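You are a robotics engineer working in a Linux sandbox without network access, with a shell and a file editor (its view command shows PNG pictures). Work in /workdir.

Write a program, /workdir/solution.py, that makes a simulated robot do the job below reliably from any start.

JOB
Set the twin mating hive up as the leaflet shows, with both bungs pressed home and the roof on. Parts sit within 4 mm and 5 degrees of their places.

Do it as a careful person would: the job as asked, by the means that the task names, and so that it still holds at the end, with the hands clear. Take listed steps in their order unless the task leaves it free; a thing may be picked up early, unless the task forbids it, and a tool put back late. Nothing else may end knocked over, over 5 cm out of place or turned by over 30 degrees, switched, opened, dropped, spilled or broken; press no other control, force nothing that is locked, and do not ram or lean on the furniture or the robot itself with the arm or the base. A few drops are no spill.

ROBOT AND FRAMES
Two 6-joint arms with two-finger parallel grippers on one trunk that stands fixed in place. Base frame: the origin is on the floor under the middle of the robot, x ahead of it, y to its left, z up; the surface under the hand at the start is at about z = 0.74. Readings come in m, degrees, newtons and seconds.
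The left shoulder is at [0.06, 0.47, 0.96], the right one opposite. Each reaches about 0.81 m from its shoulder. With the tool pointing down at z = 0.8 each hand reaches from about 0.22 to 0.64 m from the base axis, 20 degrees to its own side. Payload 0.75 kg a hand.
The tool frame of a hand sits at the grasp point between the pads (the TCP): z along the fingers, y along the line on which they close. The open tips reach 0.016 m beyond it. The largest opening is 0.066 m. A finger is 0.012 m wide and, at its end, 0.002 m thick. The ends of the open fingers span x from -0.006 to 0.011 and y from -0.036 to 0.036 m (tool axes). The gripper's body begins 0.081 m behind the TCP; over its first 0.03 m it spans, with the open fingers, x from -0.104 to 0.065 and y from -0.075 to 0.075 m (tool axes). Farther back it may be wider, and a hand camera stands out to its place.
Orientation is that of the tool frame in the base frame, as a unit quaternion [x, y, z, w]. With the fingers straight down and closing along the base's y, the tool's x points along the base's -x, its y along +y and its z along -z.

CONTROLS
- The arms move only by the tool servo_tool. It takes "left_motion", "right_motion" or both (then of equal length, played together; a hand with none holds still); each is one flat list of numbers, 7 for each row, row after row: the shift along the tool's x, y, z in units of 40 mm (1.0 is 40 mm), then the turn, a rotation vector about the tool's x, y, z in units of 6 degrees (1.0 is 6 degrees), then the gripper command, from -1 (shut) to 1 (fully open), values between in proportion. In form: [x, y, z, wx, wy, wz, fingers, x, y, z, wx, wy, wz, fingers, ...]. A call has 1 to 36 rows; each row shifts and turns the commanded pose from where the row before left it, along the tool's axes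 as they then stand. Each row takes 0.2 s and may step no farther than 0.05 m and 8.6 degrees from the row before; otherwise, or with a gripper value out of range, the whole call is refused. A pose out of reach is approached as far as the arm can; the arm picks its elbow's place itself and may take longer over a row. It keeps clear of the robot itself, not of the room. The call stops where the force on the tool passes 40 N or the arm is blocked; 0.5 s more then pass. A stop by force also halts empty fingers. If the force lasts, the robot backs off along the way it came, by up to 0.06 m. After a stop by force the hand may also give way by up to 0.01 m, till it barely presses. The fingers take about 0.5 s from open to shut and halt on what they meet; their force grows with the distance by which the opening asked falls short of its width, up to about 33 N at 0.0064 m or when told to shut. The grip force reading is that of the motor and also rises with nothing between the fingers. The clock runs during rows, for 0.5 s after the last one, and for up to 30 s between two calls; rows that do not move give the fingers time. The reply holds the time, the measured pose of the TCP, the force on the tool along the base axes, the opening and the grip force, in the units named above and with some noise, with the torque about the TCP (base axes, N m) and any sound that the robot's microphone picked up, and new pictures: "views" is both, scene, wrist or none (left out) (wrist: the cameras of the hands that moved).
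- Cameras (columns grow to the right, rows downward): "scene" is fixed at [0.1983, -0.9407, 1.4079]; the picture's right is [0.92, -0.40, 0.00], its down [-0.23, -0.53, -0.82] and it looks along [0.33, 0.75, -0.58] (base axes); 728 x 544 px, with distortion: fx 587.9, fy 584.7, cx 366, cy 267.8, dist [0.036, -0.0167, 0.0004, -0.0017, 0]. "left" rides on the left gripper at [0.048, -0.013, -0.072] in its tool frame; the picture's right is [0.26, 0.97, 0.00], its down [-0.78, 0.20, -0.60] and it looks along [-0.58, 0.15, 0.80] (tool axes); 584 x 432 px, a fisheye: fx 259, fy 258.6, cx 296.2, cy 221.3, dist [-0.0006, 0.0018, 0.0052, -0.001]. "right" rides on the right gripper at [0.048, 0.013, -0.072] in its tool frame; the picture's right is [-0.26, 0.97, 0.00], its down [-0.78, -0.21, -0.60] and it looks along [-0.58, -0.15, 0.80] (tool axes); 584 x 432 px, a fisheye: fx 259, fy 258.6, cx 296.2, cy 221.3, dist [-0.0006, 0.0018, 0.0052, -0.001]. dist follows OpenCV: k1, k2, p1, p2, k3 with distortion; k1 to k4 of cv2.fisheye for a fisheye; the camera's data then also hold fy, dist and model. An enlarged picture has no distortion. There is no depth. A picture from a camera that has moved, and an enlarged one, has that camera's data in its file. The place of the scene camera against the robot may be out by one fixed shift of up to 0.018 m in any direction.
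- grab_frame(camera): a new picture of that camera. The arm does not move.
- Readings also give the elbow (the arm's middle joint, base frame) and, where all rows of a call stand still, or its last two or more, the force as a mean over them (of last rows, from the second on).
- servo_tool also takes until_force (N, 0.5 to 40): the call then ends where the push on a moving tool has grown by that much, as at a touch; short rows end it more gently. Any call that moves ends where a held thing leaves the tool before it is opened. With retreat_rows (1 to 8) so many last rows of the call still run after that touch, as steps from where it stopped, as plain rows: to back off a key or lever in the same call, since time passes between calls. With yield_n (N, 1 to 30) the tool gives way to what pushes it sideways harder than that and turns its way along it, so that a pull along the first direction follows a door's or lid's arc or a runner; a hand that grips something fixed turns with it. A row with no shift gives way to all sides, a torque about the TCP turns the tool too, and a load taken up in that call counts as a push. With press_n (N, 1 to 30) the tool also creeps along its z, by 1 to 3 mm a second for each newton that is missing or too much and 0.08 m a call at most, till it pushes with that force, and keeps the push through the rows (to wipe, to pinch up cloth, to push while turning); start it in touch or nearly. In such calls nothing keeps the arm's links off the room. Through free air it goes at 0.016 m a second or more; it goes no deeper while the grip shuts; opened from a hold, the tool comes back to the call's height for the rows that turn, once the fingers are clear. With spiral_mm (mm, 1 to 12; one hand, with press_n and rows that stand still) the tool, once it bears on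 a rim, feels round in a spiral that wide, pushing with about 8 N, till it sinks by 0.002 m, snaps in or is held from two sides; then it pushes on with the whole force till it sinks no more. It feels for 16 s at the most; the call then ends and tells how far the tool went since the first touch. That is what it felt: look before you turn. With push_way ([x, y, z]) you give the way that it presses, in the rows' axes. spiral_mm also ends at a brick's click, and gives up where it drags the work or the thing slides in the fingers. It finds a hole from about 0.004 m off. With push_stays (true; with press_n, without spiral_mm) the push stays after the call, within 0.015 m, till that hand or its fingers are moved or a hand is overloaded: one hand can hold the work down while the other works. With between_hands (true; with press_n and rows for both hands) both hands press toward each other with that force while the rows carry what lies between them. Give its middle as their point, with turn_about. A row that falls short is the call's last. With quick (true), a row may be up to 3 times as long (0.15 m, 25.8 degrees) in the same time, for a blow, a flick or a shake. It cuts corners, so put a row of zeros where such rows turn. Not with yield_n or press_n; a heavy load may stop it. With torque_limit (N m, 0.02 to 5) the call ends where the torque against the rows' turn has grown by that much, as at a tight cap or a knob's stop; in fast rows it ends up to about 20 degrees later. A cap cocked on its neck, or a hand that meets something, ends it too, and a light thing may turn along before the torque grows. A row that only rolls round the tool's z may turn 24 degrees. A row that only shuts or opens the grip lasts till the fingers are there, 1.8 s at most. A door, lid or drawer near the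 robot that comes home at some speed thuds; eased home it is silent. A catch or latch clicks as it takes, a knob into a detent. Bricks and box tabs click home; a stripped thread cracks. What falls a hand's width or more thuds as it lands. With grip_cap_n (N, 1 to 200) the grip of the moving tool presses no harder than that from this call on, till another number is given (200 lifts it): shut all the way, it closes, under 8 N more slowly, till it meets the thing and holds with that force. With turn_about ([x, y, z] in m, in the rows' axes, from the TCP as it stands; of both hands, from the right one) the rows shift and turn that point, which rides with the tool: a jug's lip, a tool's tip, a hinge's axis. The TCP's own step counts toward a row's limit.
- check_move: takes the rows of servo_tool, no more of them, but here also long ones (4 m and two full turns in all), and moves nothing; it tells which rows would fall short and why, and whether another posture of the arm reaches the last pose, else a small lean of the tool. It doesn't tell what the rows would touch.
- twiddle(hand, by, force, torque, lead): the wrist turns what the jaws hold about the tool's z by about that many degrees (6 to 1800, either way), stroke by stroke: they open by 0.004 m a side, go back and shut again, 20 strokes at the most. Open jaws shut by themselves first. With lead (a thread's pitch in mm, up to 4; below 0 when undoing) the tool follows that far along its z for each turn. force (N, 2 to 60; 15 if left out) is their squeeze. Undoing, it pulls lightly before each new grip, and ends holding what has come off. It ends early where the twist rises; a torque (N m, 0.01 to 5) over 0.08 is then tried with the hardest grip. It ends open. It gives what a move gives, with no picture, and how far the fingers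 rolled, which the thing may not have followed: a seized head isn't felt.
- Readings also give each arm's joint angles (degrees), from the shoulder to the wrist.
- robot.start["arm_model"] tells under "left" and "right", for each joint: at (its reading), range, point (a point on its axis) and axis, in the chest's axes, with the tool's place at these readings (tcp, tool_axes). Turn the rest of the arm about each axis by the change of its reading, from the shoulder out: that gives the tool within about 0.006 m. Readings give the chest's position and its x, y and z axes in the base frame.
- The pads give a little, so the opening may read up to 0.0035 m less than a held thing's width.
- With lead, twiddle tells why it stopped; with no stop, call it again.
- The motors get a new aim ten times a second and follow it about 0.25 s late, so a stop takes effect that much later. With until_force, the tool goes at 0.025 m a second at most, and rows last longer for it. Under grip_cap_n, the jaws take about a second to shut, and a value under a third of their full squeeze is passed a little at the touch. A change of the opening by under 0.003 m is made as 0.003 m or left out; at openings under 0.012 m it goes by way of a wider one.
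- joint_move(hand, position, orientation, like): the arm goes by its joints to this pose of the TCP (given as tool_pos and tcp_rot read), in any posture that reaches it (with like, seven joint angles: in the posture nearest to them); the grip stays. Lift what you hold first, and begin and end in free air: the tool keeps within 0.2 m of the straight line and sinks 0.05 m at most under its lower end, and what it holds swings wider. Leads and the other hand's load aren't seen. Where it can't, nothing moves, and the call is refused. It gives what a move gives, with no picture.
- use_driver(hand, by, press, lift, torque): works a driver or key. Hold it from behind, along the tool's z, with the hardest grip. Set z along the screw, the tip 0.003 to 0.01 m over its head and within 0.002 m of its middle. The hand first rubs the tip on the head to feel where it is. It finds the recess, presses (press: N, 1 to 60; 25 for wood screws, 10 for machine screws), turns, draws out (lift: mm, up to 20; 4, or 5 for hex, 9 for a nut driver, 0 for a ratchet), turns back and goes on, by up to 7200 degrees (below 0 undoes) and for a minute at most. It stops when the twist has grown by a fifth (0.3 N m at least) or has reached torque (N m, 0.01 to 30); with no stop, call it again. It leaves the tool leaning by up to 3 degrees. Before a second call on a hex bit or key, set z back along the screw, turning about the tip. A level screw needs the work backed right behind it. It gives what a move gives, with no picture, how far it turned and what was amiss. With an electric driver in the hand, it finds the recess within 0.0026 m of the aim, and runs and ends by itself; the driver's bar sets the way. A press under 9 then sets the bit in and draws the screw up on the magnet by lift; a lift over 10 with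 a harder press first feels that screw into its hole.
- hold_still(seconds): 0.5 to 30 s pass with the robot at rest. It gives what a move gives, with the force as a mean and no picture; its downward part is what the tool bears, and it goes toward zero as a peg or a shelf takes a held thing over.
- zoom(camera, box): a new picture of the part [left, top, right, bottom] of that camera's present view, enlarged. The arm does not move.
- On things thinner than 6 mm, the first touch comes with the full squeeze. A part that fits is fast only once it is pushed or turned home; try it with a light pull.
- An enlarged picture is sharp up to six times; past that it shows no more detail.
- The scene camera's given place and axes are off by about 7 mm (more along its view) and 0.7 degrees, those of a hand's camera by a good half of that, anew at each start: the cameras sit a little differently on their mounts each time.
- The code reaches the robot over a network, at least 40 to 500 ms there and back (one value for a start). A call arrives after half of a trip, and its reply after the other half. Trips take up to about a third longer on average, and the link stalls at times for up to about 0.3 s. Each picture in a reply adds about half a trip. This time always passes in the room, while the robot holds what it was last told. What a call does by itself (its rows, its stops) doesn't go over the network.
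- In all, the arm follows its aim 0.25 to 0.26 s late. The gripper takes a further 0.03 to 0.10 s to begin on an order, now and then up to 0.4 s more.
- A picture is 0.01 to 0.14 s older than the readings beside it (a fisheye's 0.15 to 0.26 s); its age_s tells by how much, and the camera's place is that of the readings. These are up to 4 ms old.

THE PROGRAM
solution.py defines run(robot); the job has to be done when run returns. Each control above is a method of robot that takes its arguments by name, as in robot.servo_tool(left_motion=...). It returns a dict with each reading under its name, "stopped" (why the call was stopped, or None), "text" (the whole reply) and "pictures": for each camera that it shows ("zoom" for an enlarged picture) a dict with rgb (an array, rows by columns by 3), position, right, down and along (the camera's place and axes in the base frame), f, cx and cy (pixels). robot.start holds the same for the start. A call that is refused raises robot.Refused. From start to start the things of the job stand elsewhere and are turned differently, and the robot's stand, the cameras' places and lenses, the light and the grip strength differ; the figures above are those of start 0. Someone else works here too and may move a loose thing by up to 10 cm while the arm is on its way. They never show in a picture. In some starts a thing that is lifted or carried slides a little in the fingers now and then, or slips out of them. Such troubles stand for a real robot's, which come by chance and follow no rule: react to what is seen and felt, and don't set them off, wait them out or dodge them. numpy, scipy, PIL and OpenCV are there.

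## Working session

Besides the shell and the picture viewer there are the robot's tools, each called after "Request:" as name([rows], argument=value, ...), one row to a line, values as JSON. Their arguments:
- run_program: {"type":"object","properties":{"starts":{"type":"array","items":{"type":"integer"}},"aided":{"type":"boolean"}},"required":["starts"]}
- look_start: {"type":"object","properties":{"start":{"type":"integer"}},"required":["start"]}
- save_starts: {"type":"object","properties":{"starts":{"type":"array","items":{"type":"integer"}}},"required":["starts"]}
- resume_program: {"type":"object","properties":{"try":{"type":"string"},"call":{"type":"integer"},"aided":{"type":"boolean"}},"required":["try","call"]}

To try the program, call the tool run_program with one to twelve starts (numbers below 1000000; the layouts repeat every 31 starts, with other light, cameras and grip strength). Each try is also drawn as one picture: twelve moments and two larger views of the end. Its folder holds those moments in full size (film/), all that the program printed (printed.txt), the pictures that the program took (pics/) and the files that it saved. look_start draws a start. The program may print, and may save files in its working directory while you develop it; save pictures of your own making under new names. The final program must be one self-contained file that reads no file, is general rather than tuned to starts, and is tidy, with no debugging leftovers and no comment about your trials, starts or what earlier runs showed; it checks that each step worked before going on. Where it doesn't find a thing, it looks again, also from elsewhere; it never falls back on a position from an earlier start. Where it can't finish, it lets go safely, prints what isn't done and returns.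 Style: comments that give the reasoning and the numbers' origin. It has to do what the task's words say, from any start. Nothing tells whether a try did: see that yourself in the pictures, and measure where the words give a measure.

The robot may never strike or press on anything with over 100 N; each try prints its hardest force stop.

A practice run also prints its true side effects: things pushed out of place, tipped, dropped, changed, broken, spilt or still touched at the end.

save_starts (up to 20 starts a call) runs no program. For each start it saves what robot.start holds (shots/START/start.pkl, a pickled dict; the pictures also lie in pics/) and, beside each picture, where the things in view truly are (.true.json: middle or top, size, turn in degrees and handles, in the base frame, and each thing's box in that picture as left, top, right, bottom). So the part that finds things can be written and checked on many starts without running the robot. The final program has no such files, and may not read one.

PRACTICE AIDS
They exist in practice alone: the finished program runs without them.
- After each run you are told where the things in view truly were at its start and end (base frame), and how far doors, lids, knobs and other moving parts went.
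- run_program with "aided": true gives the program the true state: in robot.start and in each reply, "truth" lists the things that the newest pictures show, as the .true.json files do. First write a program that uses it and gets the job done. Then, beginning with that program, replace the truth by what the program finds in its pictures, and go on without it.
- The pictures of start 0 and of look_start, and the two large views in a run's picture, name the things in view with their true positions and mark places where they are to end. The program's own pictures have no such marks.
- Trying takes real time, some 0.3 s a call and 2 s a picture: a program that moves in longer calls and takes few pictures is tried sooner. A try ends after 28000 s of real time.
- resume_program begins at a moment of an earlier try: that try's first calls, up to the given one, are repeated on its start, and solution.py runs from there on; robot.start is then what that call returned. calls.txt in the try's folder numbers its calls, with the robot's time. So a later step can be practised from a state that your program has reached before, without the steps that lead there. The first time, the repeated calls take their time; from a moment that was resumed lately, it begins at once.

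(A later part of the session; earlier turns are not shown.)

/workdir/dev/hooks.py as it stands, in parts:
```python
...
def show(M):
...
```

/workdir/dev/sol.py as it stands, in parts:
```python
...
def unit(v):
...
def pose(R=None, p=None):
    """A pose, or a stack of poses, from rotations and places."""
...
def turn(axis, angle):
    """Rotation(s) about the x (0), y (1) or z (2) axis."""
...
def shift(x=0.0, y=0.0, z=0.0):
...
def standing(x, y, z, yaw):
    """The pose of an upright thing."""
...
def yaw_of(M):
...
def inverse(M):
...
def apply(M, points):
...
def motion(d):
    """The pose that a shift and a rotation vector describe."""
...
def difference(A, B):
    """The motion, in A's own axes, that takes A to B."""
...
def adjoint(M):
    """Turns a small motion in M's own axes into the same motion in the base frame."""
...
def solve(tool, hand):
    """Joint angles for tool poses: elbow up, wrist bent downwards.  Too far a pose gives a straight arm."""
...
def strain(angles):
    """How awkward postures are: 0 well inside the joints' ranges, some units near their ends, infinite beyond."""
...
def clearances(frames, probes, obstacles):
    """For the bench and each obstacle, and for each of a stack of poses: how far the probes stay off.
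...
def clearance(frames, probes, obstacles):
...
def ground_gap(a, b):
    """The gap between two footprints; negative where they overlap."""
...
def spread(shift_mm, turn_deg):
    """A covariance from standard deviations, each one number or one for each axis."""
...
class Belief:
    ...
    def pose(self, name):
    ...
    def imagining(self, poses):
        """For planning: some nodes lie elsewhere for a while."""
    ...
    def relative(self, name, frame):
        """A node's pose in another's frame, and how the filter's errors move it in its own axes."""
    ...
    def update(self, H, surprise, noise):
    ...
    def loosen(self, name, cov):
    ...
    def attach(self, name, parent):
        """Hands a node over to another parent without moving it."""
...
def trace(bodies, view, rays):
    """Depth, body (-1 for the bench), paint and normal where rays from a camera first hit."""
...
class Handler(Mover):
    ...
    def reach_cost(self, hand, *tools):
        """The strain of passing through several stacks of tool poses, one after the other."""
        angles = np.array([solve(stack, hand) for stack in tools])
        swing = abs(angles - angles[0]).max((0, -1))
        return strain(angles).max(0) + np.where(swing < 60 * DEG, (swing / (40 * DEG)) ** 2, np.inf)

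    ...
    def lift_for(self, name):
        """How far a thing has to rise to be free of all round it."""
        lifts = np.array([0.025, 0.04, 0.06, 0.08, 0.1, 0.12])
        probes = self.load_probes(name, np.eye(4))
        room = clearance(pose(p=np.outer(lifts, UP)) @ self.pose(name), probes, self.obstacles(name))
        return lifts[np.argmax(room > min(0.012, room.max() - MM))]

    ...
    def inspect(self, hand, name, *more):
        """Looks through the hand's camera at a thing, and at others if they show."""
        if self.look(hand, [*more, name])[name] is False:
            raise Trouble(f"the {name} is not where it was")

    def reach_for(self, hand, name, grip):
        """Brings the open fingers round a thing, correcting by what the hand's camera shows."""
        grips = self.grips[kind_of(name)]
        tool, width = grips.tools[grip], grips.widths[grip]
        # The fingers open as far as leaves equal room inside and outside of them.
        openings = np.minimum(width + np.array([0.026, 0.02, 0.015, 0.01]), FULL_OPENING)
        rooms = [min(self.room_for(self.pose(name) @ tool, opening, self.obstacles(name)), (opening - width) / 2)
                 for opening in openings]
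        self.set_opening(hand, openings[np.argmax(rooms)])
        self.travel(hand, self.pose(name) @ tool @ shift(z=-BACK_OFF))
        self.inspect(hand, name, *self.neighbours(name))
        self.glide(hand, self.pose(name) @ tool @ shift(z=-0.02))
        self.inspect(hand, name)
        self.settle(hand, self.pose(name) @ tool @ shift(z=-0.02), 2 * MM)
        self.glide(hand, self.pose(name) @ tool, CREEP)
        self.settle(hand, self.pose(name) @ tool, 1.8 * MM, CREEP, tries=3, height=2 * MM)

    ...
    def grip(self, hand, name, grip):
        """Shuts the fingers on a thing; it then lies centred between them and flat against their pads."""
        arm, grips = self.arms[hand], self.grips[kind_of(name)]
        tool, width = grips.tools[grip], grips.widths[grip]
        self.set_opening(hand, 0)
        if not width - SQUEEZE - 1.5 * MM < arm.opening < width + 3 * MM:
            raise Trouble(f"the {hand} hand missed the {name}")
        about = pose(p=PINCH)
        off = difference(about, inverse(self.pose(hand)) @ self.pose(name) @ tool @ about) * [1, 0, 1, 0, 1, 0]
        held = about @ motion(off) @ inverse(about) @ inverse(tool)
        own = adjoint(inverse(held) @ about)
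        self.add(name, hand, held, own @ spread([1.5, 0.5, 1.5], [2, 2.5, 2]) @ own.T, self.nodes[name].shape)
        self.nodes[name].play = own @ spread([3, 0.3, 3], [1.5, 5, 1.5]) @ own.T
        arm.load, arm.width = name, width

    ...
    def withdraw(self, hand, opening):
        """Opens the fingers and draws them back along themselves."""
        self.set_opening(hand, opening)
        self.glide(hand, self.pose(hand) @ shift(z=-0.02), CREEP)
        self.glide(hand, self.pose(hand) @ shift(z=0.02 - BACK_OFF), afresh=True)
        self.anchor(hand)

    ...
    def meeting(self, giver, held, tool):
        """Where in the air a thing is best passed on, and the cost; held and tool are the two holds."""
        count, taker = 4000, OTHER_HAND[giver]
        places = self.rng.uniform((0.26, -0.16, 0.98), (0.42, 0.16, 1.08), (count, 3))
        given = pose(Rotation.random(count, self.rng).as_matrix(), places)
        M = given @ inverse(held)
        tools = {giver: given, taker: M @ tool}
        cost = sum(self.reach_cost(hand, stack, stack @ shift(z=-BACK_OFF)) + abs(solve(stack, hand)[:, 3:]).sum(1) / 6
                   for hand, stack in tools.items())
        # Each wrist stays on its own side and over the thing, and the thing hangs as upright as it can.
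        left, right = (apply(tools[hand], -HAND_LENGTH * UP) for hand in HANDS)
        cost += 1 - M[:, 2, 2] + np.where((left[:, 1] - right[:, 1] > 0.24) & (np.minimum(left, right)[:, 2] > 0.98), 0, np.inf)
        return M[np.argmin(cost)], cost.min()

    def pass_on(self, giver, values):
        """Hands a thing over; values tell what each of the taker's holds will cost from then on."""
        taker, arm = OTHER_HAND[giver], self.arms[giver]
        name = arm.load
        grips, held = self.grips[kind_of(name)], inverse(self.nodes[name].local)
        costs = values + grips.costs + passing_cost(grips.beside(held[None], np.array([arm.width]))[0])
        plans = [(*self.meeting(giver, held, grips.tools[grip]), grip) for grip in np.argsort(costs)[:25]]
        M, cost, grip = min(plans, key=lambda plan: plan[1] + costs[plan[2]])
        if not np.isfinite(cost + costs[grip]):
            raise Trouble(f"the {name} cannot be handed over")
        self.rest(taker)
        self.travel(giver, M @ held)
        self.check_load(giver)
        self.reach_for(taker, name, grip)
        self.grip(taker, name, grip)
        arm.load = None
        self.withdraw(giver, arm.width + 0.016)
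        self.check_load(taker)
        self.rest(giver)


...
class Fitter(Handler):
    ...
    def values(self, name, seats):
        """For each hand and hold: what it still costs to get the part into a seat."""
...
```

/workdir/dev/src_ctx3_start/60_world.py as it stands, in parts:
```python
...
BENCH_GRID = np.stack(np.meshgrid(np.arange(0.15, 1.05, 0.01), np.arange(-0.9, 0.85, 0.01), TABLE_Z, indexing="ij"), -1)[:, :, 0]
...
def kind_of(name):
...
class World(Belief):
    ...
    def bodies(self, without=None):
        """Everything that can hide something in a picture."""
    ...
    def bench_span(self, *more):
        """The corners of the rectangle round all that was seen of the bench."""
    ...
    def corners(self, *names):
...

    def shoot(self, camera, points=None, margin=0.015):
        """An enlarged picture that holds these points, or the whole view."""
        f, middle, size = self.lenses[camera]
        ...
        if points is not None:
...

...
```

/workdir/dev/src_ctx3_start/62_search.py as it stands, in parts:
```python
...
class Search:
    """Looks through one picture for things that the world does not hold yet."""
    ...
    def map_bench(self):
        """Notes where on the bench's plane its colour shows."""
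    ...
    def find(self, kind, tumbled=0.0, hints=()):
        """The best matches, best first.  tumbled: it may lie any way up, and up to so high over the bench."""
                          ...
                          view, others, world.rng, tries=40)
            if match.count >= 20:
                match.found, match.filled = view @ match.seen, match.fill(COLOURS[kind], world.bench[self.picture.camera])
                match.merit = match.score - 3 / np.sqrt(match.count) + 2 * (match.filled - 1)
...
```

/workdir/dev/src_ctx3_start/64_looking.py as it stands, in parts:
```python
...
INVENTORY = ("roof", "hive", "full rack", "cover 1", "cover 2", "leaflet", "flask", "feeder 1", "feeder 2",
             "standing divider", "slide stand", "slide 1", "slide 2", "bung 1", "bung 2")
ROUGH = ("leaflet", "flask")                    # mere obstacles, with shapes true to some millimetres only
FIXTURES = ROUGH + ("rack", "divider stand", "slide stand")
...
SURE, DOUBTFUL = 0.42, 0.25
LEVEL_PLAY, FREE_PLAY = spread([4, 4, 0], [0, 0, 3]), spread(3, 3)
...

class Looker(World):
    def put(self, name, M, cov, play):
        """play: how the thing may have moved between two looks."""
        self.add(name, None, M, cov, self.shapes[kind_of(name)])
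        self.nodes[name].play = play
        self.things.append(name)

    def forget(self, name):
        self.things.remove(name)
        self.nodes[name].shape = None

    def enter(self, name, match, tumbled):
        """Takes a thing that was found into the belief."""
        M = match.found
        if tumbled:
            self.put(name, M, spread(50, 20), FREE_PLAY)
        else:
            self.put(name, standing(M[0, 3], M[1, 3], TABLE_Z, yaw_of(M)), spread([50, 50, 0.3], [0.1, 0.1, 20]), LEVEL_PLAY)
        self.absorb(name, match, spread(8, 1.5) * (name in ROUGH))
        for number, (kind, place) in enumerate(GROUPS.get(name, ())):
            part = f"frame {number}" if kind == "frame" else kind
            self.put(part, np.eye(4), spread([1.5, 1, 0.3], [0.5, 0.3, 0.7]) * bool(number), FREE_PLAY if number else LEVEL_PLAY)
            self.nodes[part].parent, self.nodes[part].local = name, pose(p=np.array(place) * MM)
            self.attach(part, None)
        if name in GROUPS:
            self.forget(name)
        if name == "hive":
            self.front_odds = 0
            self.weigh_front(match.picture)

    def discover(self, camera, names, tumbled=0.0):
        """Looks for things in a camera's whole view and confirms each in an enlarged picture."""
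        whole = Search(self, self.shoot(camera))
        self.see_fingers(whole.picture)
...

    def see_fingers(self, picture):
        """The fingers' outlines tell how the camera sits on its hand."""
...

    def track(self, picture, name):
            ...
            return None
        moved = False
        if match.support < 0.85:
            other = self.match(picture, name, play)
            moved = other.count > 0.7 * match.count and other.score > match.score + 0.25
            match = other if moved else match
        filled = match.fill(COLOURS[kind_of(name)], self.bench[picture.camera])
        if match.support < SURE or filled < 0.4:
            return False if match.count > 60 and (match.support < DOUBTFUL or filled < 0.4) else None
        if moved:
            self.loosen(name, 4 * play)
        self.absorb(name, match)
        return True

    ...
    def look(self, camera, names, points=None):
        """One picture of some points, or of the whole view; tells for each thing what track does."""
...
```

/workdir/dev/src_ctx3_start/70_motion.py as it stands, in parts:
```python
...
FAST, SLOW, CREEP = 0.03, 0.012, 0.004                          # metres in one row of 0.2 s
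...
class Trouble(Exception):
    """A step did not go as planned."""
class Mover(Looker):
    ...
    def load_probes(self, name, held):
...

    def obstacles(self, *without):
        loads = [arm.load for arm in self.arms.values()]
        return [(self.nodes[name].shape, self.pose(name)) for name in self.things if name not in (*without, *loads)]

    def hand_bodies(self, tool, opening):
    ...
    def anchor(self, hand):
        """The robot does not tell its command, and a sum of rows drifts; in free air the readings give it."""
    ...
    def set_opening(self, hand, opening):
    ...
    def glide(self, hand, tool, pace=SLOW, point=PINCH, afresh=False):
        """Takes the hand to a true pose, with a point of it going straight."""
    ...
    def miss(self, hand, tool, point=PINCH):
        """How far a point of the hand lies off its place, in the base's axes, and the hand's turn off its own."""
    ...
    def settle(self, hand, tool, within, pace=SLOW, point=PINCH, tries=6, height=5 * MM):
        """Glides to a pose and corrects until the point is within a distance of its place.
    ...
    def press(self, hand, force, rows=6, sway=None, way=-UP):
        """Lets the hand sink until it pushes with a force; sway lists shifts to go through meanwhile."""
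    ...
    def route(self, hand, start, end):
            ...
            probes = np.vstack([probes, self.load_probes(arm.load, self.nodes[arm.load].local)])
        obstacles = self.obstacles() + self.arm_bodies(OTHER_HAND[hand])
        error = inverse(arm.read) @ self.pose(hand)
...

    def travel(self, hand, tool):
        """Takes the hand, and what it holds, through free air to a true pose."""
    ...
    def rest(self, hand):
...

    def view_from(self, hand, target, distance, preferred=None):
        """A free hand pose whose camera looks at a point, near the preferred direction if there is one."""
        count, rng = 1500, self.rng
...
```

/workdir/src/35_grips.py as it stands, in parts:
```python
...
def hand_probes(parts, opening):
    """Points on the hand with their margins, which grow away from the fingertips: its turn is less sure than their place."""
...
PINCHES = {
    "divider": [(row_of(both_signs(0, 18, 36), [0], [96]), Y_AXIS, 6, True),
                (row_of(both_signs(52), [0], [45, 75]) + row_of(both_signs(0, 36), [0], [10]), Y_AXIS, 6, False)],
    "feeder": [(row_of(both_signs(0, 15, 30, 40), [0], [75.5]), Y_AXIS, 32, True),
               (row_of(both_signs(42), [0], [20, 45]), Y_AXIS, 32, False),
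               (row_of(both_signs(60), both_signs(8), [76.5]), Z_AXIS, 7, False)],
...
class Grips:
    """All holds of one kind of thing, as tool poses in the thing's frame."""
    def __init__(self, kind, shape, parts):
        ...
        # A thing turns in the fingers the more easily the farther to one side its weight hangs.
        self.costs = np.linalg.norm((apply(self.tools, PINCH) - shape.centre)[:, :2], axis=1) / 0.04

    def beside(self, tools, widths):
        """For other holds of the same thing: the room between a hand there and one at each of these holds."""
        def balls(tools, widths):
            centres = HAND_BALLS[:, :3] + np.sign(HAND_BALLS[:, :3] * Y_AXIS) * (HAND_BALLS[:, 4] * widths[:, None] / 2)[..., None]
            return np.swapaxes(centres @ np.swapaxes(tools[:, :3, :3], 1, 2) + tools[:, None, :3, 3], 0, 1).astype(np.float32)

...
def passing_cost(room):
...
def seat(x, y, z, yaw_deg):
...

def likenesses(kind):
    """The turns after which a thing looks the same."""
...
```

```bash
cd /workdir && python - <<'E'
def sub(path,a,b,count=1):
    s=open(path).read();assert a in s,(path,a);open(path,'w').write(s.replace(a,b,count))
p='src/35_grips.py'
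sub(p,'''        self.costs = np.linalg.norm((apply(self.tools, PINCH) - shape.centre)[:, :2], axis=1) / 0.04
''','''        self.costs = np.linalg.norm((apply(self.tools, PINCH) - shape.centre)[:, :2], axis=1) / 0.04
        self.probes = hand_probes(parts, self.widths.max())

    def off_bench(self, M):
        """Which holds keep the hand off the bench while the thing lies at M."""
        return clearance(M @ self.tools, self.probes, []) > 2 * MM
''')
sub(p,'''def likenesses(kind):''','''# How the things that can be put aside lie on the bench, as turns about their x axes in degrees: a
# slide rests on its back or on its tab.  Frames and the divider stay in their stands until needed.
RESTS = {"feeder": (0,), "slide": (-90, 64), "cover": (0,), "bung": (0,), "roof": (0,)}


def lying(shape, R, x=0.0, y=0.0):
    """The pose(s) of a thing that touches the bench in an attitude."""
    return pose(R, np.stack(np.broadcast_arrays(x, y, TABLE_Z - (R[..., 2, :] @ shape.hull.T).min(-1)), -1))


def likenesses(kind):''')

p='src/64_looking.py'
sub(p,'''class Looker(World):
    def put(self, name, M, cov, play):
        """play: how the thing may have moved between two looks."""
        self.add(name, None, M, cov, self.shapes[kind_of(name)])
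        self.nodes[name].play = play
        self.things.append(name)

    def forget(self, name):
        self.things.remove(name)
        self.nodes[name].shape = None
''','''class Looker(World):
    def __init__(self, robot):
        super().__init__(robot)
        # For each thing not in sight: where it was last, and how high over the bench it may lie tumbled.
        self.missing = dict.fromkeys(INVENTORY, (None, 0.0))
        self.seated, self.front_odds = {}, 0

    def put(self, name, M, cov, play):
        """play: how the thing may have moved between two looks."""
        self.add(name, None, M, cov, self.shapes[kind_of(name)])
        self.nodes[name].play = play
        self.things.append(name)
        self.missing.pop(name, None)

    def forget(self, name):
        self.things.remove(name)
        self.nodes[name].shape = None

    def lose(self, name):
        """A thing is not where it was believed to be: it was moved, or it fell, maybe onto something."""
        tops = [self.corners(other)[:, 2].max() - TABLE_Z for other in self.things
                if other not in (name, *ROUGH) and ground_gap(self.footprint(name), self.footprint(other)) < 0.02]
        self.missing[name] = self.middle(name), max([0.02, *tops]) * (name != "hive")
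        self.seated.pop(name, None)
        self.forget(name)

    def level(self, name):
        """A thing that stands upright has its foot in the bench's plane."""
        M, H = self.relative(name, None)
        flat = standing(M[0, 3], M[1, 3], TABLE_Z, yaw_of(M))
        self.update(H[2:5], difference(M, flat)[2:5], spread(0.3, 0.1)[2:5, 2:5])
        self.nodes[name].play = LEVEL_PLAY
''')
sub(p,'''        if name == "hive":
            self.front_odds = 0
''','''        if kind_of(name) in RESTS:
            self.bench_seen |= ground_gap(footprint(BENCH_GRID[:, :, None]), self.footprint(name)) < 0.01
        if name == "hive":
            self.front_odds = 0
''')
s=open(p).read()
a=s.index('    def discover(');b=s.index('    def see_fingers')
s=s[:a]+'''    def discover(self, camera):
        """Looks for the missing things in a camera's whole view."""
        whole = Search(self, self.shoot(camera))
        self.see_fingers(whole.picture)
        whole.map_bench()
        for name, (_, height) in list(self.missing.items()):
            for tumbled in (max(height, 0.02),) if kind_of(name) == "slide" else sorted({0.0, height}):
                if name in self.missing:
                    self.pick_out(whole, name, tumbled)

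    def pick_out(self, whole, name, tumbled):
        """Tests the best guesses for a thing, each in an enlarged picture."""
        kind, shape, tried = kind_of(name), self.shapes[kind_of(name)], []
        # A slide may also stand in either slot of its stand.
        hints = [self.pose("slide stand") @ turned @ seat(x, 0, 8, -90) for x in (-28.8, 31.7) for turned in (np.eye(4), HALF_TURN)
                 if kind == "slide" and "slide stand" in self.things]
        for guess in whole.find(kind, tumbled, hints):
            middle = apply(guess.found, shape.centre)
            if (guess.support < DOUBTFUL or guess.filled < 0.4 or len(tried) == 3
                    or any(np.linalg.norm(middle - other) < shape.radius / 2 for other in tried)):
                continue
            tried.append(middle)
            close = self.shoot(whole.picture.camera, apply(guess.found, shape.corners), 0.02)
            matches = Search(self, close).find(kind, tumbled, [guess.found, *hints])
            if matches and matches[0].filled > 0.55 and matches[0].support > (DOUBTFUL if name in ROUGH else SURE):
                self.enter(name, matches[0], tumbled)
                return

'''+s[b:]
s=s.replace('''        moved = False
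        if match.support < 0.85:
            other = self.match(picture, name, play)
            moved = other.count > 0.7 * match.count and other.score > match.score + 0.25
            match = other if moved else match
''','''        # The worse the match, the farther afield a better one is sought.
        moved = 0
        for enough, scale in ((0.85, 1), (0.55, 12)):
            if match.support < enough:
                other = self.match(picture, name, scale * play)
                if other.count > 0.7 * match.count and other.score > match.score + 0.25:
                    match, moved = other, scale
''').replace('''        if moved:
            self.loosen(name, 4 * play)
''','''        self.loosen(name, 4 * moved * play)
''')
open(p,'w').write(s)

sub('src/62_search.py','''            if match.count >= 20:
''','''            twins = [name for name in world.things if kind_of(name) == kind and np.linalg.norm(
                world.middle(name) - apply(view @ match.seen, match.shape.centre)) < 0.012]
            if match.count >= 20 and not twins:
''')
sub('src/60_world.py','''    def shoot(self''','''    def middle(self, name):
        return apply(self.pose(name), self.nodes[name].shape.centre)

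    def footprint(self, name):
        return footprint(apply(self.pose(name), self.nodes[name].shape.hull))

    def shoot(self''')

p='src/70_motion.py'
sub(p,'''    def obstacles(self, *without):
        loads = [arm.load for arm in self.arms.values()]
        return [(self.nodes[name].shape, self.pose(name)) for name in self.things if name not in (*without, *loads)]
''','''    def around(self, *without):
        """The things that no hand holds."""
        return [name for name in self.things if name not in (*without, *(arm.load for arm in self.arms.values()))]

    def solids(self, names):
        return [(self.nodes[name].shape, self.pose(name)) for name in names]
''')
sub(p,"obstacles = self.obstacles() + self.arm_bodies","obstacles = self.solids(self.around()) + self.arm_bodies")
s=open(p).read();s=s[:s.index('\n    def view_from(')];open(p,'w').write(s)
E
cat > src/75_seeking.py <<'E'


# ---------------------------------------------------------------------------------------------
# Looking about with the hands' cameras.
# ---------------------------------------------------------------------------------------------

class Seeker(Mover):
    def view_from(self, hand, target, distance, preferred):
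        """A free hand pose whose camera looks at a point from near a direction, or None."""
        count, rng = 1500, self.rng
        R = (turn(2, rng.uniform(-np.pi, np.pi, count)) @ turn(0, np.pi + rng.uniform(0.1, 1.0, count))
             @ turn(2, rng.uniform(-np.pi, np.pi, count)))
        cameras = pose(R, target - distance * R[:, :, 2])
        tools = cameras @ inverse(self.nodes[f"{hand} camera"].local)
        angles = solve(tools, hand)
        cost = strain(angles) + 0.3 * abs(angles[:, [3, 5]]).sum(1) - 4 * R[:, :, 2] @ unit(preferred)
        best = np.argsort(cost)[:60]
        room = clearance(tools[best], self.hand_probes(self.arms[hand].opening), self.solids(self.around()))
        # Things not yet found are no taller than this, the flask and the leaflet apart.
        best = best[(room > 0.02) & np.isfinite(cost[best]) & (tools[best, 2, 3] > TABLE_Z + 0.16)]
        return tools[best[0]] if len(best) else None

    def review(self, camera, names):
        """Looks at things; those that are gone become missing."""
        for name, seen in self.look(camera, names).items():
            if seen is False:
                self.lose(name)

    def unseated(self):
        return [name for name in self.around(*ROUGH) if name not in self.seated]

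    def look_from(self, hand, tool):
        self.rest(OTHER_HAND[hand])
        self.travel(hand, tool)
        self.look(hand, self.unseated())
        if self.missing:
            self.discover(hand)

    def survey(self):
        """The first look round.  Seeing the same things through all three cameras also ties these together."""
        for hand in HANDS:
            self.rest(hand)
        self.discover("scene")
        for hand, (x, y) in itertools.product(HANDS, ((0.45, 0.35), (0.5, 0.08))):
            self.look_from(hand, self.view_from(hand, np.array([x, -y * SIDE[hand], 0.76]), 0.36, [0.6, 0.2 * SIDE[hand], -1]))

    def in_view(self, view, spots, bodies, widest):
        seen = apply(inverse(view), spots)
        shown = np.flatnonzero(unit(seen)[:, 2] > np.cos(widest))
        return shown[trace(bodies, view, seen[shown] / seen[shown, 2:])[0] > seen[shown, 2] - 0.01]

    def seek(self, wanted, views=8):
        """Looks for things through the scene camera, then from wherever a hand sees most of what is left."""
        for hand in HANDS:
            self.rest(hand)
        self.discover("scene")
        low, high = self.bench_span(SURE_BENCH)
        spots = BENCH_GRID[::2, ::2].reshape(-1, 3) + 0.01 * UP
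        spots = spots[((spots[:, :2] > low) & (spots[:, :2] < high)).all(1) & (spots[:, 0] < 0.8)]
        odds, things = np.ones(len(spots)), self.solids(self.around())
        for place, _ in self.missing.values():
            if place is not None:
                odds += 60 * np.exp(-0.5 * (np.linalg.norm((spots - place)[:, :2], axis=1) / 0.08) ** 2)
        odds[self.in_view(self.pose("scene camera"), spots, self.bodies(), 0.55)] *= 0.2
        for _ in range(views):
            if not any(name in self.missing for name in wanted):
                return
            choices = []
            for target, hand in itertools.product(self.rng.choice(spots, 10, p=odds / odds.sum()), HANDS):
                tool = None if self.arms[hand].load else self.view_from(hand, target, 0.3, self.rng.normal(size=3) - 2 * UP)
                if tool is not None:
                    view = tool @ self.nodes[f"{hand} camera"].local
                    shown = self.in_view(view, spots, things + self.hand_bodies(tool, self.arms[hand].opening)[:2], 0.55)
                    choices.append((hand, tool, shown[np.linalg.norm(spots[shown] - view[:3, 3], axis=1) < 0.42]))
            if choices:
                hand, tool, shown = max(choices, key=lambda choice: odds[choice[2]].sum())
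                odds[shown] *= 0.15
                self.look_from(hand, tool)
E
cat > src/80_handling.py <<'E'


# ---------------------------------------------------------------------------------------------
# Taking hold of things, putting them aside, and passing them from hand to hand.  Ways to do so
# are compared by a cost; an easy hold costs about 2.
# ---------------------------------------------------------------------------------------------

BACK_OFF = 0.05             # a hand comes and goes this far along its fingers
SQUEEZE = 0.005             # the opening may read 3.5 mm less than a held thing's width, known to 1.5 mm
REGRASP, IN_THE_WAY = 16, 25        # putting a thing down to take it anew; putting another aside first

Plan = collections.namedtuple("Plan", "cost hand name grip tool width")


class Handler(Seeker):
    def __init__(self, robot):
        super().__init__(robot)
        self.grips = {kind: Grips(kind, self.shapes[kind], self.robot_shapes) for kind in PINCHES}
        self.tried, self.keep_clear = [], []

    # ---- rating holds ----

    def loose(self, *without):
        """The things that could be put aside."""
        return [name for name in self.around(*without) if kind_of(name) in RESTS and name not in self.seated]

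    def reach_cost(self, hand, *tools):
        """The strain of passing through several stacks of tool poses, one after the other."""
        angles = np.array([solve(stack, hand) for stack in tools])
        swing = abs(angles - angles[0]).max((0, -1))
        return strain(angles).max(0) + np.where(swing < 60 * DEG, (swing / (40 * DEG)) ** 2, np.inf)

    def rooms_for(self, tools, opening, names):
        """The hand's least clearances from the bench and from some things, on its way to these poses."""
        probes, solids = self.hand_probes(opening), self.solids(names)
        return np.min([clearances(tools @ shift(z=-back), probes, solids) for back in (0, 0.02, BACK_OFF)], axis=0)

    def rate(self, hand, tools, openings, lift, names, loose=()):
        """The cost of each tool pose among some things, and of the straight way up from there."""
        cost = self.reach_cost(hand, tools, shift(z=lift) @ tools, tools @ shift(z=-BACK_OFF))
        openings, movable = np.broadcast_to(openings, cost.shape), np.isin([None, *names], loose)[:, None]
        for opening in np.unique(openings[np.isfinite(cost)]):
            some = np.flatnonzero(np.isfinite(cost) & (openings == opening))
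            rooms = self.rooms_for(tools[some], opening, names)
            cost[some] += np.where(rooms > np.where(movable, MM, -2 * MM), (np.maximum(6 * MM - rooms, 0) / (4 * MM)) ** 2,
                                   np.where(movable, IN_THE_WAY, np.inf)).sum(0)
        # The hand's camera sees most from above.
        return cost + 0.5 * (1 - tools[:, 2, 0]) + 0.7 * (1 + tools[:, 2, 2])

    def lift_for(self, name):
        """How far a thing has to rise to be free of all round it."""
        lifts = np.array([0.025, 0.04, 0.06, 0.08, 0.1, 0.12])
        probes = self.load_probes(name, np.eye(4))
        room = clearance(pose(p=np.outer(lifts, UP)) @ self.pose(name), probes, self.solids(self.around(name)))
        return lifts[np.argmax(room > min(0.012, room.max() - MM))]

    def plan_taking(self, name, values=None, loose=()):
        """The best way to take a thing; values tell for each hand what each hold costs from then on."""
        kind, M, lift, plans = kind_of(name), self.pose(name), self.lift_for(name), []
        grips = self.grips[kind]
        for skew in (0, 20, -20, 40, -40):
            tools, widths, base = grips.tools, grips.widths, grips.costs + abs(skew) / 3
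            if skew:
                # Where no hold is within reach, wide open fingers come askew and turn a light thing as they shut.
                if min(plans).cost < IN_THE_WAY or kind not in ("slide", "feeder", "cover"):
                    break
                about = pose(p=apply(M @ tools, PINCH))
                tools = inverse(M) @ about @ standing(0, 0, 0, skew * DEG) @ inverse(about) @ M @ tools
                widths = np.minimum(widths + 0.02, FULL_OPENING - 0.01)
                for width in np.unique(widths):
                    some = (widths == width) & (abs((M @ tools)[:, 2, 1]) < 0.25)
                    base[widths == width] += np.where(some[widths == width], 0, np.inf)
                    base[some] += np.where(self.rooms_for(M @ tools[some], width + 0.01, [name])[1] > 2 * MM, 0, np.inf)
            for hand in HANDS:
                cost = base + (0 if values is None else values[hand])
                some = np.flatnonzero(np.isfinite(cost))
                cost[some] += self.rate(hand, M @ tools[some], widths[some] + 0.01, lift, self.around(name), loose)
                # A hold that was used on this thing before has not done the job.
                for plan in self.tried:
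                    if (plan.hand, plan.name) == (hand, name):
                        distance, angle = gap(plan.tool, tools)
                        cost += 3 * np.exp(-distance / 0.03 - angle / (30 * DEG))
                best = np.argmin(cost)
                plans.append(Plan(cost[best], hand, name, best, tools[best], widths[best]))
        return min(plans, key=lambda plan: plan.cost)

    def in_the_way(self, tool, opening, loose):
        """The loose things that a hand would touch on its way to a pose; that way is noted to be kept clear."""
        points = apply(np.array([tool, tool @ shift(z=-BACK_OFF)]), self.hand_probes(opening)[:, :3]).reshape(-1, 3)
        blockers = [name for name, room in zip(loose, self.rooms_for(tool, opening, loose)[1:]) if room <= MM]
        if blockers:
            self.keep_clear.append(footprint(points[points[:, 2] < points[:, 2].min() + 0.09]))
        return blockers

    def pick_up(self, plan, pinned=()):
        """Takes a thing as planned, or else the first thing that has to be put aside for that."""
        if not np.isfinite(plan.cost):
            raise Trouble(f"no hand can get at the {plan.name}")
        pinned = (*pinned, plan.name)
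        blockers = self.in_the_way(self.pose(plan.name) @ plan.tool, plan.width + 0.01, self.loose(*pinned))
        if blockers and plan.cost >= IN_THE_WAY:
            self.pick_up_any(blockers, pinned)
        else:
            self.take(plan)

    def pick_up_any(self, names, pinned=()):
        plans = [self.plan_taking(name, None, self.loose(name, *pinned)) for name in names]
        self.pick_up(min(plans, key=lambda plan: plan.cost), pinned)

    # ---- one hand ----

    def inspect(self, hand, name, *more):
        """Looks through the hand's camera at a thing, and at others if they show."""
        gone = [other for other, seen in self.look(hand, [*more, name]).items() if seen is False and other not in FIXTURES]
        for other in gone:
            if other in self.around():
                self.lose(other)
        if gone:
            raise Trouble(f"the {gone[0]} is not where it was")

    def neighbours(self, name):
        """What may have been moved into the way, or helps to tell where the hand is."""
        return [other for other in self.unseated()
                if other != name and ground_gap(self.footprint(name), self.footprint(other)) < 0.1]

    def reach_for(self, hand, name, tool, width):
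        """Brings the open fingers round a thing, correcting by what the hand's camera shows."""
        # The fingers open as far as leaves equal room inside and outside of them.
        openings = np.minimum(width + np.array([0.026, 0.02, 0.015, 0.01]), FULL_OPENING)
        rooms = [min(self.rooms_for(self.pose(name) @ tool, opening, self.around(name)).min(), (opening - width) / 2)
                 for opening in openings]
        self.set_opening(hand, openings[np.argmax(rooms)])
        self.travel(hand, self.pose(name) @ tool @ shift(z=-BACK_OFF))
        before = self.pose(name)
        self.inspect(hand, name, *self.neighbours(name))
        if gap(before @ tool, self.pose(name) @ tool)[0] > 0.02:
            raise Trouble(f"the {name} has moved")
        self.glide(hand, self.pose(name) @ tool @ shift(z=-0.02))
        self.inspect(hand, name)
        self.settle(hand, self.pose(name) @ tool @ shift(z=-0.02), 2 * MM)
        self.glide(hand, self.pose(name) @ tool, CREEP)
        if np.linalg.norm(self.miss(hand, self.pose(name) @ tool)[0]) > 0.012:
            raise Trouble(f"the {hand} hand does not get round the {name}")
        self.settle(hand, self.pose(name) @ tool, 1.8 * MM, CREEP, tries=3, height=2 * MM)

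    def grip(self, hand, name, grip):
        """Shuts the fingers on a thing; it then lies centred between them and flat against their pads."""
        arm, grips = self.arms[hand], self.grips[kind_of(name)]
        tool, width = grips.tools[grip], grips.widths[grip]
        self.set_opening(hand, 0)
        if not max(width - SQUEEZE, MM) < arm.opening < width + 3 * MM:
            raise Trouble(f"the {hand} hand missed the {name}")
        about = pose(p=PINCH)
        off = difference(about, inverse(self.pose(hand)) @ self.pose(name) @ tool @ about) * [1, 0, 1, 0, 1, 0]
        held = about @ motion(off) @ inverse(about) @ inverse(tool)
        own = adjoint(inverse(held) @ about)
        self.add(name, hand, held, own @ spread([1.5, 0.5, 1.5], [2, 2.5, 2]) @ own.T, self.nodes[name].shape)
        self.nodes[name].play = own @ spread([3, 0.3, 3], [1.5, 5, 1.5]) @ own.T
        arm.load, arm.width = name, width

    def take(self, plan):
        hand, lift = plan.hand, self.lift_for(plan.name)
        self.tried.append(plan)
        self.rest(OTHER_HAND[hand])
        self.reach_for(hand, plan.name, plan.tool, plan.width)
        self.grip(hand, plan.name, plan.grip)
        self.glide(hand, shift(z=lift) @ self.pose(hand))
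        self.check_load(hand)

    def holds(self, hand):
        arm = self.arms[hand]
        return arm.opening > max(arm.width - SQUEEZE, MM)

    def check_load(self, hand):
        if not self.holds(hand):
            raise Trouble(f"the {self.arms[hand].load} slipped out of the {hand} hand")
        self.inspect(hand, self.arms[hand].load)

    def withdraw(self, hand, opening):
        """Opens the fingers and draws them back along themselves."""
        self.set_opening(hand, opening)
        self.glide(hand, self.pose(hand) @ shift(z=-0.02), CREEP)
        self.glide(hand, self.pose(hand) @ shift(z=0.02 - BACK_OFF), afresh=True)
        self.anchor(hand)

    def let_go(self, hand, parent=None, leeway=0.009):
        arm = self.arms[hand]
        name, arm.load = arm.load, None
        self.attach(name, parent)
        self.loosen(name, spread(1.5, 1.5))
        self.nodes[name].play = FREE_PLAY
        if parent is None and self.pose(name)[2, 2] > 0.98:
            self.level(name)
        self.withdraw(hand, arm.width + leeway)

    # ---- putting things down ----

    def bench_gap(self, prints):
        """How far footprints stay inside the bench's edges."""
        low, high = self.bench_span()
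        return (np.r_[high, -low] - prints[..., ::len(COMPASS) // 4]).min(-1)

    def free_spots(self, hand, count=12000):
        """Poses on bare bench at which the hand can leave what it holds, the best first, and their costs."""
        name, rng = self.arms[hand].load, self.rng
        shape, held = self.nodes[name].shape, inverse(self.nodes[name].local)
        R = turn(2, rng.uniform(-np.pi, np.pi, count)) @ turn(0, rng.choice(RESTS.get(kind_of(name), (-90, 90)), count) * DEG)
        spots = lying(shape, R, *rng.choice(BENCH_GRID[self.bench_seen], count).T[:2])
        spots = spots[np.isfinite(strain(solve(spots @ held, hand)))]
        prints = footprint(apply(spots, shape.hull))
        gaps = np.min([self.bench_gap(prints)] + [ground_gap(prints, zone) + 0.01 for zone in self.keep_clear]
                      + [ground_gap(prints, self.footprint(other)) for other in self.around()], axis=0)
        cells = np.rint((apply(spots, shape.samples)[..., :2] - BENCH_GRID[0, 0, :2]) / 0.01).astype(int)
        bare = self.bench_seen[tuple(np.clip(cells, 0, np.array(self.bench_seen.shape) - 1).T)].mean(0)
        good = (gaps > 0.015) & (bare > 0.8)
        spots, cost = spots[good], (np.maximum(0.06 - gaps[good], 0) / 0.015) ** 2
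        cost += np.linalg.norm(spots[:, :2, 3] - self.pose(name)[:2, 3], axis=1) / 0.15
        cost += self.rate(hand, spots @ held, self.arms[hand].width + 0.01, 0.04, self.around())
        order = np.argsort(cost)[:min(400, np.isfinite(cost).sum())]
        return spots[order], cost[order]

    def choose_spot(self, hand, values):
        """The free spot from which the thing is best taken again."""
        name = self.arms[hand].load
        grips, (spots, costs) = self.grips[kind_of(name)], self.free_spots(hand)
        if not len(spots):
            raise Trouble(f"there is no room to put the {name} down")
        # First by the arms' reach alone, then exactly for the best few.
        later = np.full(len(spots), 100.0)
        for tilt, taker in itertools.product(np.unique(spots[:, 2, 1].round(2)), HANDS):
            some = np.flatnonzero(spots[:, 2, 1].round(2) == tilt)
            value = grips.costs + (0 if values is None else values[taker])
            holds = np.flatnonzero(grips.off_bench(spots[some[0]]) & np.isfinite(value))
            holds = holds[np.argsort(value[holds] + self.rng.uniform(0, 4, len(holds)))[:120]]
            cost = strain(solve(spots[some, None] @ grips.tools[holds], taker)) + value[holds]
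            later[some] = np.minimum(later[some], cost.min(1, initial=np.inf))

        def total(index):
            with self.imagining({name: spots[index]}):
                return costs[index] + min(self.plan_taking(name, values).cost, 100)

        return spots[min(np.argsort(costs + later)[:5], key=total)]

    def put_down(self, hand, values=None):
        name = self.arms[hand].load
        spot = self.choose_spot(hand, values)

        def aim(height):
            return shift(z=height) @ spot @ inverse(self.nodes[name].local)

        self.rest(OTHER_HAND[hand])
        self.travel(hand, aim(0.04))
        self.inspect(hand, name, *self.neighbours(name))
        self.glide(hand, aim(0.012))
        self.settle(hand, aim(0.012), 4 * MM, tries=2)
        self.glide(hand, aim(0.002), CREEP)
        self.press(hand, 2)
        self.let_go(hand, leeway=0.014)
        self.keep_clear = []
        self.inspect(hand, name)

    # ---- two hands ----

    def meeting(self, giver, held, tool):
        """Where in the air a thing is best passed on, and the cost; held and tool are the two holds."""
        count, taker = 4000, OTHER_HAND[giver]
        places = self.rng.uniform((0.26, -0.16, 0.98), (0.42, 0.16, 1.08), (count, 3))
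        given = pose(Rotation.random(count, self.rng).as_matrix(), places)
        M = given @ inverse(held)
        tools = {giver: given, taker: M @ tool}
        cost = sum(self.reach_cost(hand, stack, stack @ shift(z=-BACK_OFF)) + abs(solve(stack, hand)[:, 3:]).sum(1) / 6
                   for hand, stack in tools.items())
        # Each wrist stays on its own side and over the thing, and the thing hangs as upright as it can.
        left, right = (apply(tools[hand], -HAND_LENGTH * UP) for hand in HANDS)
        cost += 1 - M[:, 2, 2] + np.where((left[:, 1] - right[:, 1] > 0.24) & (np.minimum(left, right)[:, 2] > 0.98), 0, np.inf)
        return M[np.argmin(cost)], cost.min()

    def passing_costs(self, giver, values):
        """The cost of handing a thing over, for each hold of the taker's."""
        arm = self.arms[giver]
        grips, held = self.grips[kind_of(arm.load)], inverse(self.nodes[arm.load].local)
        return values[OTHER_HAND[giver]] + grips.costs + passing_cost(grips.beside(held[None], np.array([arm.width]))[0])

    def pass_on(self, giver, costs):
        taker, arm = OTHER_HAND[giver], self.arms[giver]
        name = arm.load
        grips, held = self.grips[kind_of(name)], inverse(self.nodes[name].local)
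        plans = [(*self.meeting(giver, held, grips.tools[grip]), grip) for grip in np.argsort(costs)[:25]]
        M, cost, grip = min(plans, key=lambda plan: plan[1] + costs[plan[2]])
        if not np.isfinite(cost + costs[grip]):
            raise Trouble(f"the {name} cannot be handed over")
        self.rest(taker)
        self.travel(giver, M @ held)
        self.check_load(giver)
        self.reach_for(taker, name, grips.tools[grip], grips.widths[grip])
        self.grip(taker, name, grip)
        arm.load = None
        self.withdraw(giver, arm.width + 0.016)
        self.check_load(taker)
        self.rest(giver)
E
sed -i 's/if min(plans).cost < IN_THE_WAY/if min(plan.cost for plan in plans) < IN_THE_WAY/' src/80_handling.py
```

```text
(no output)
```

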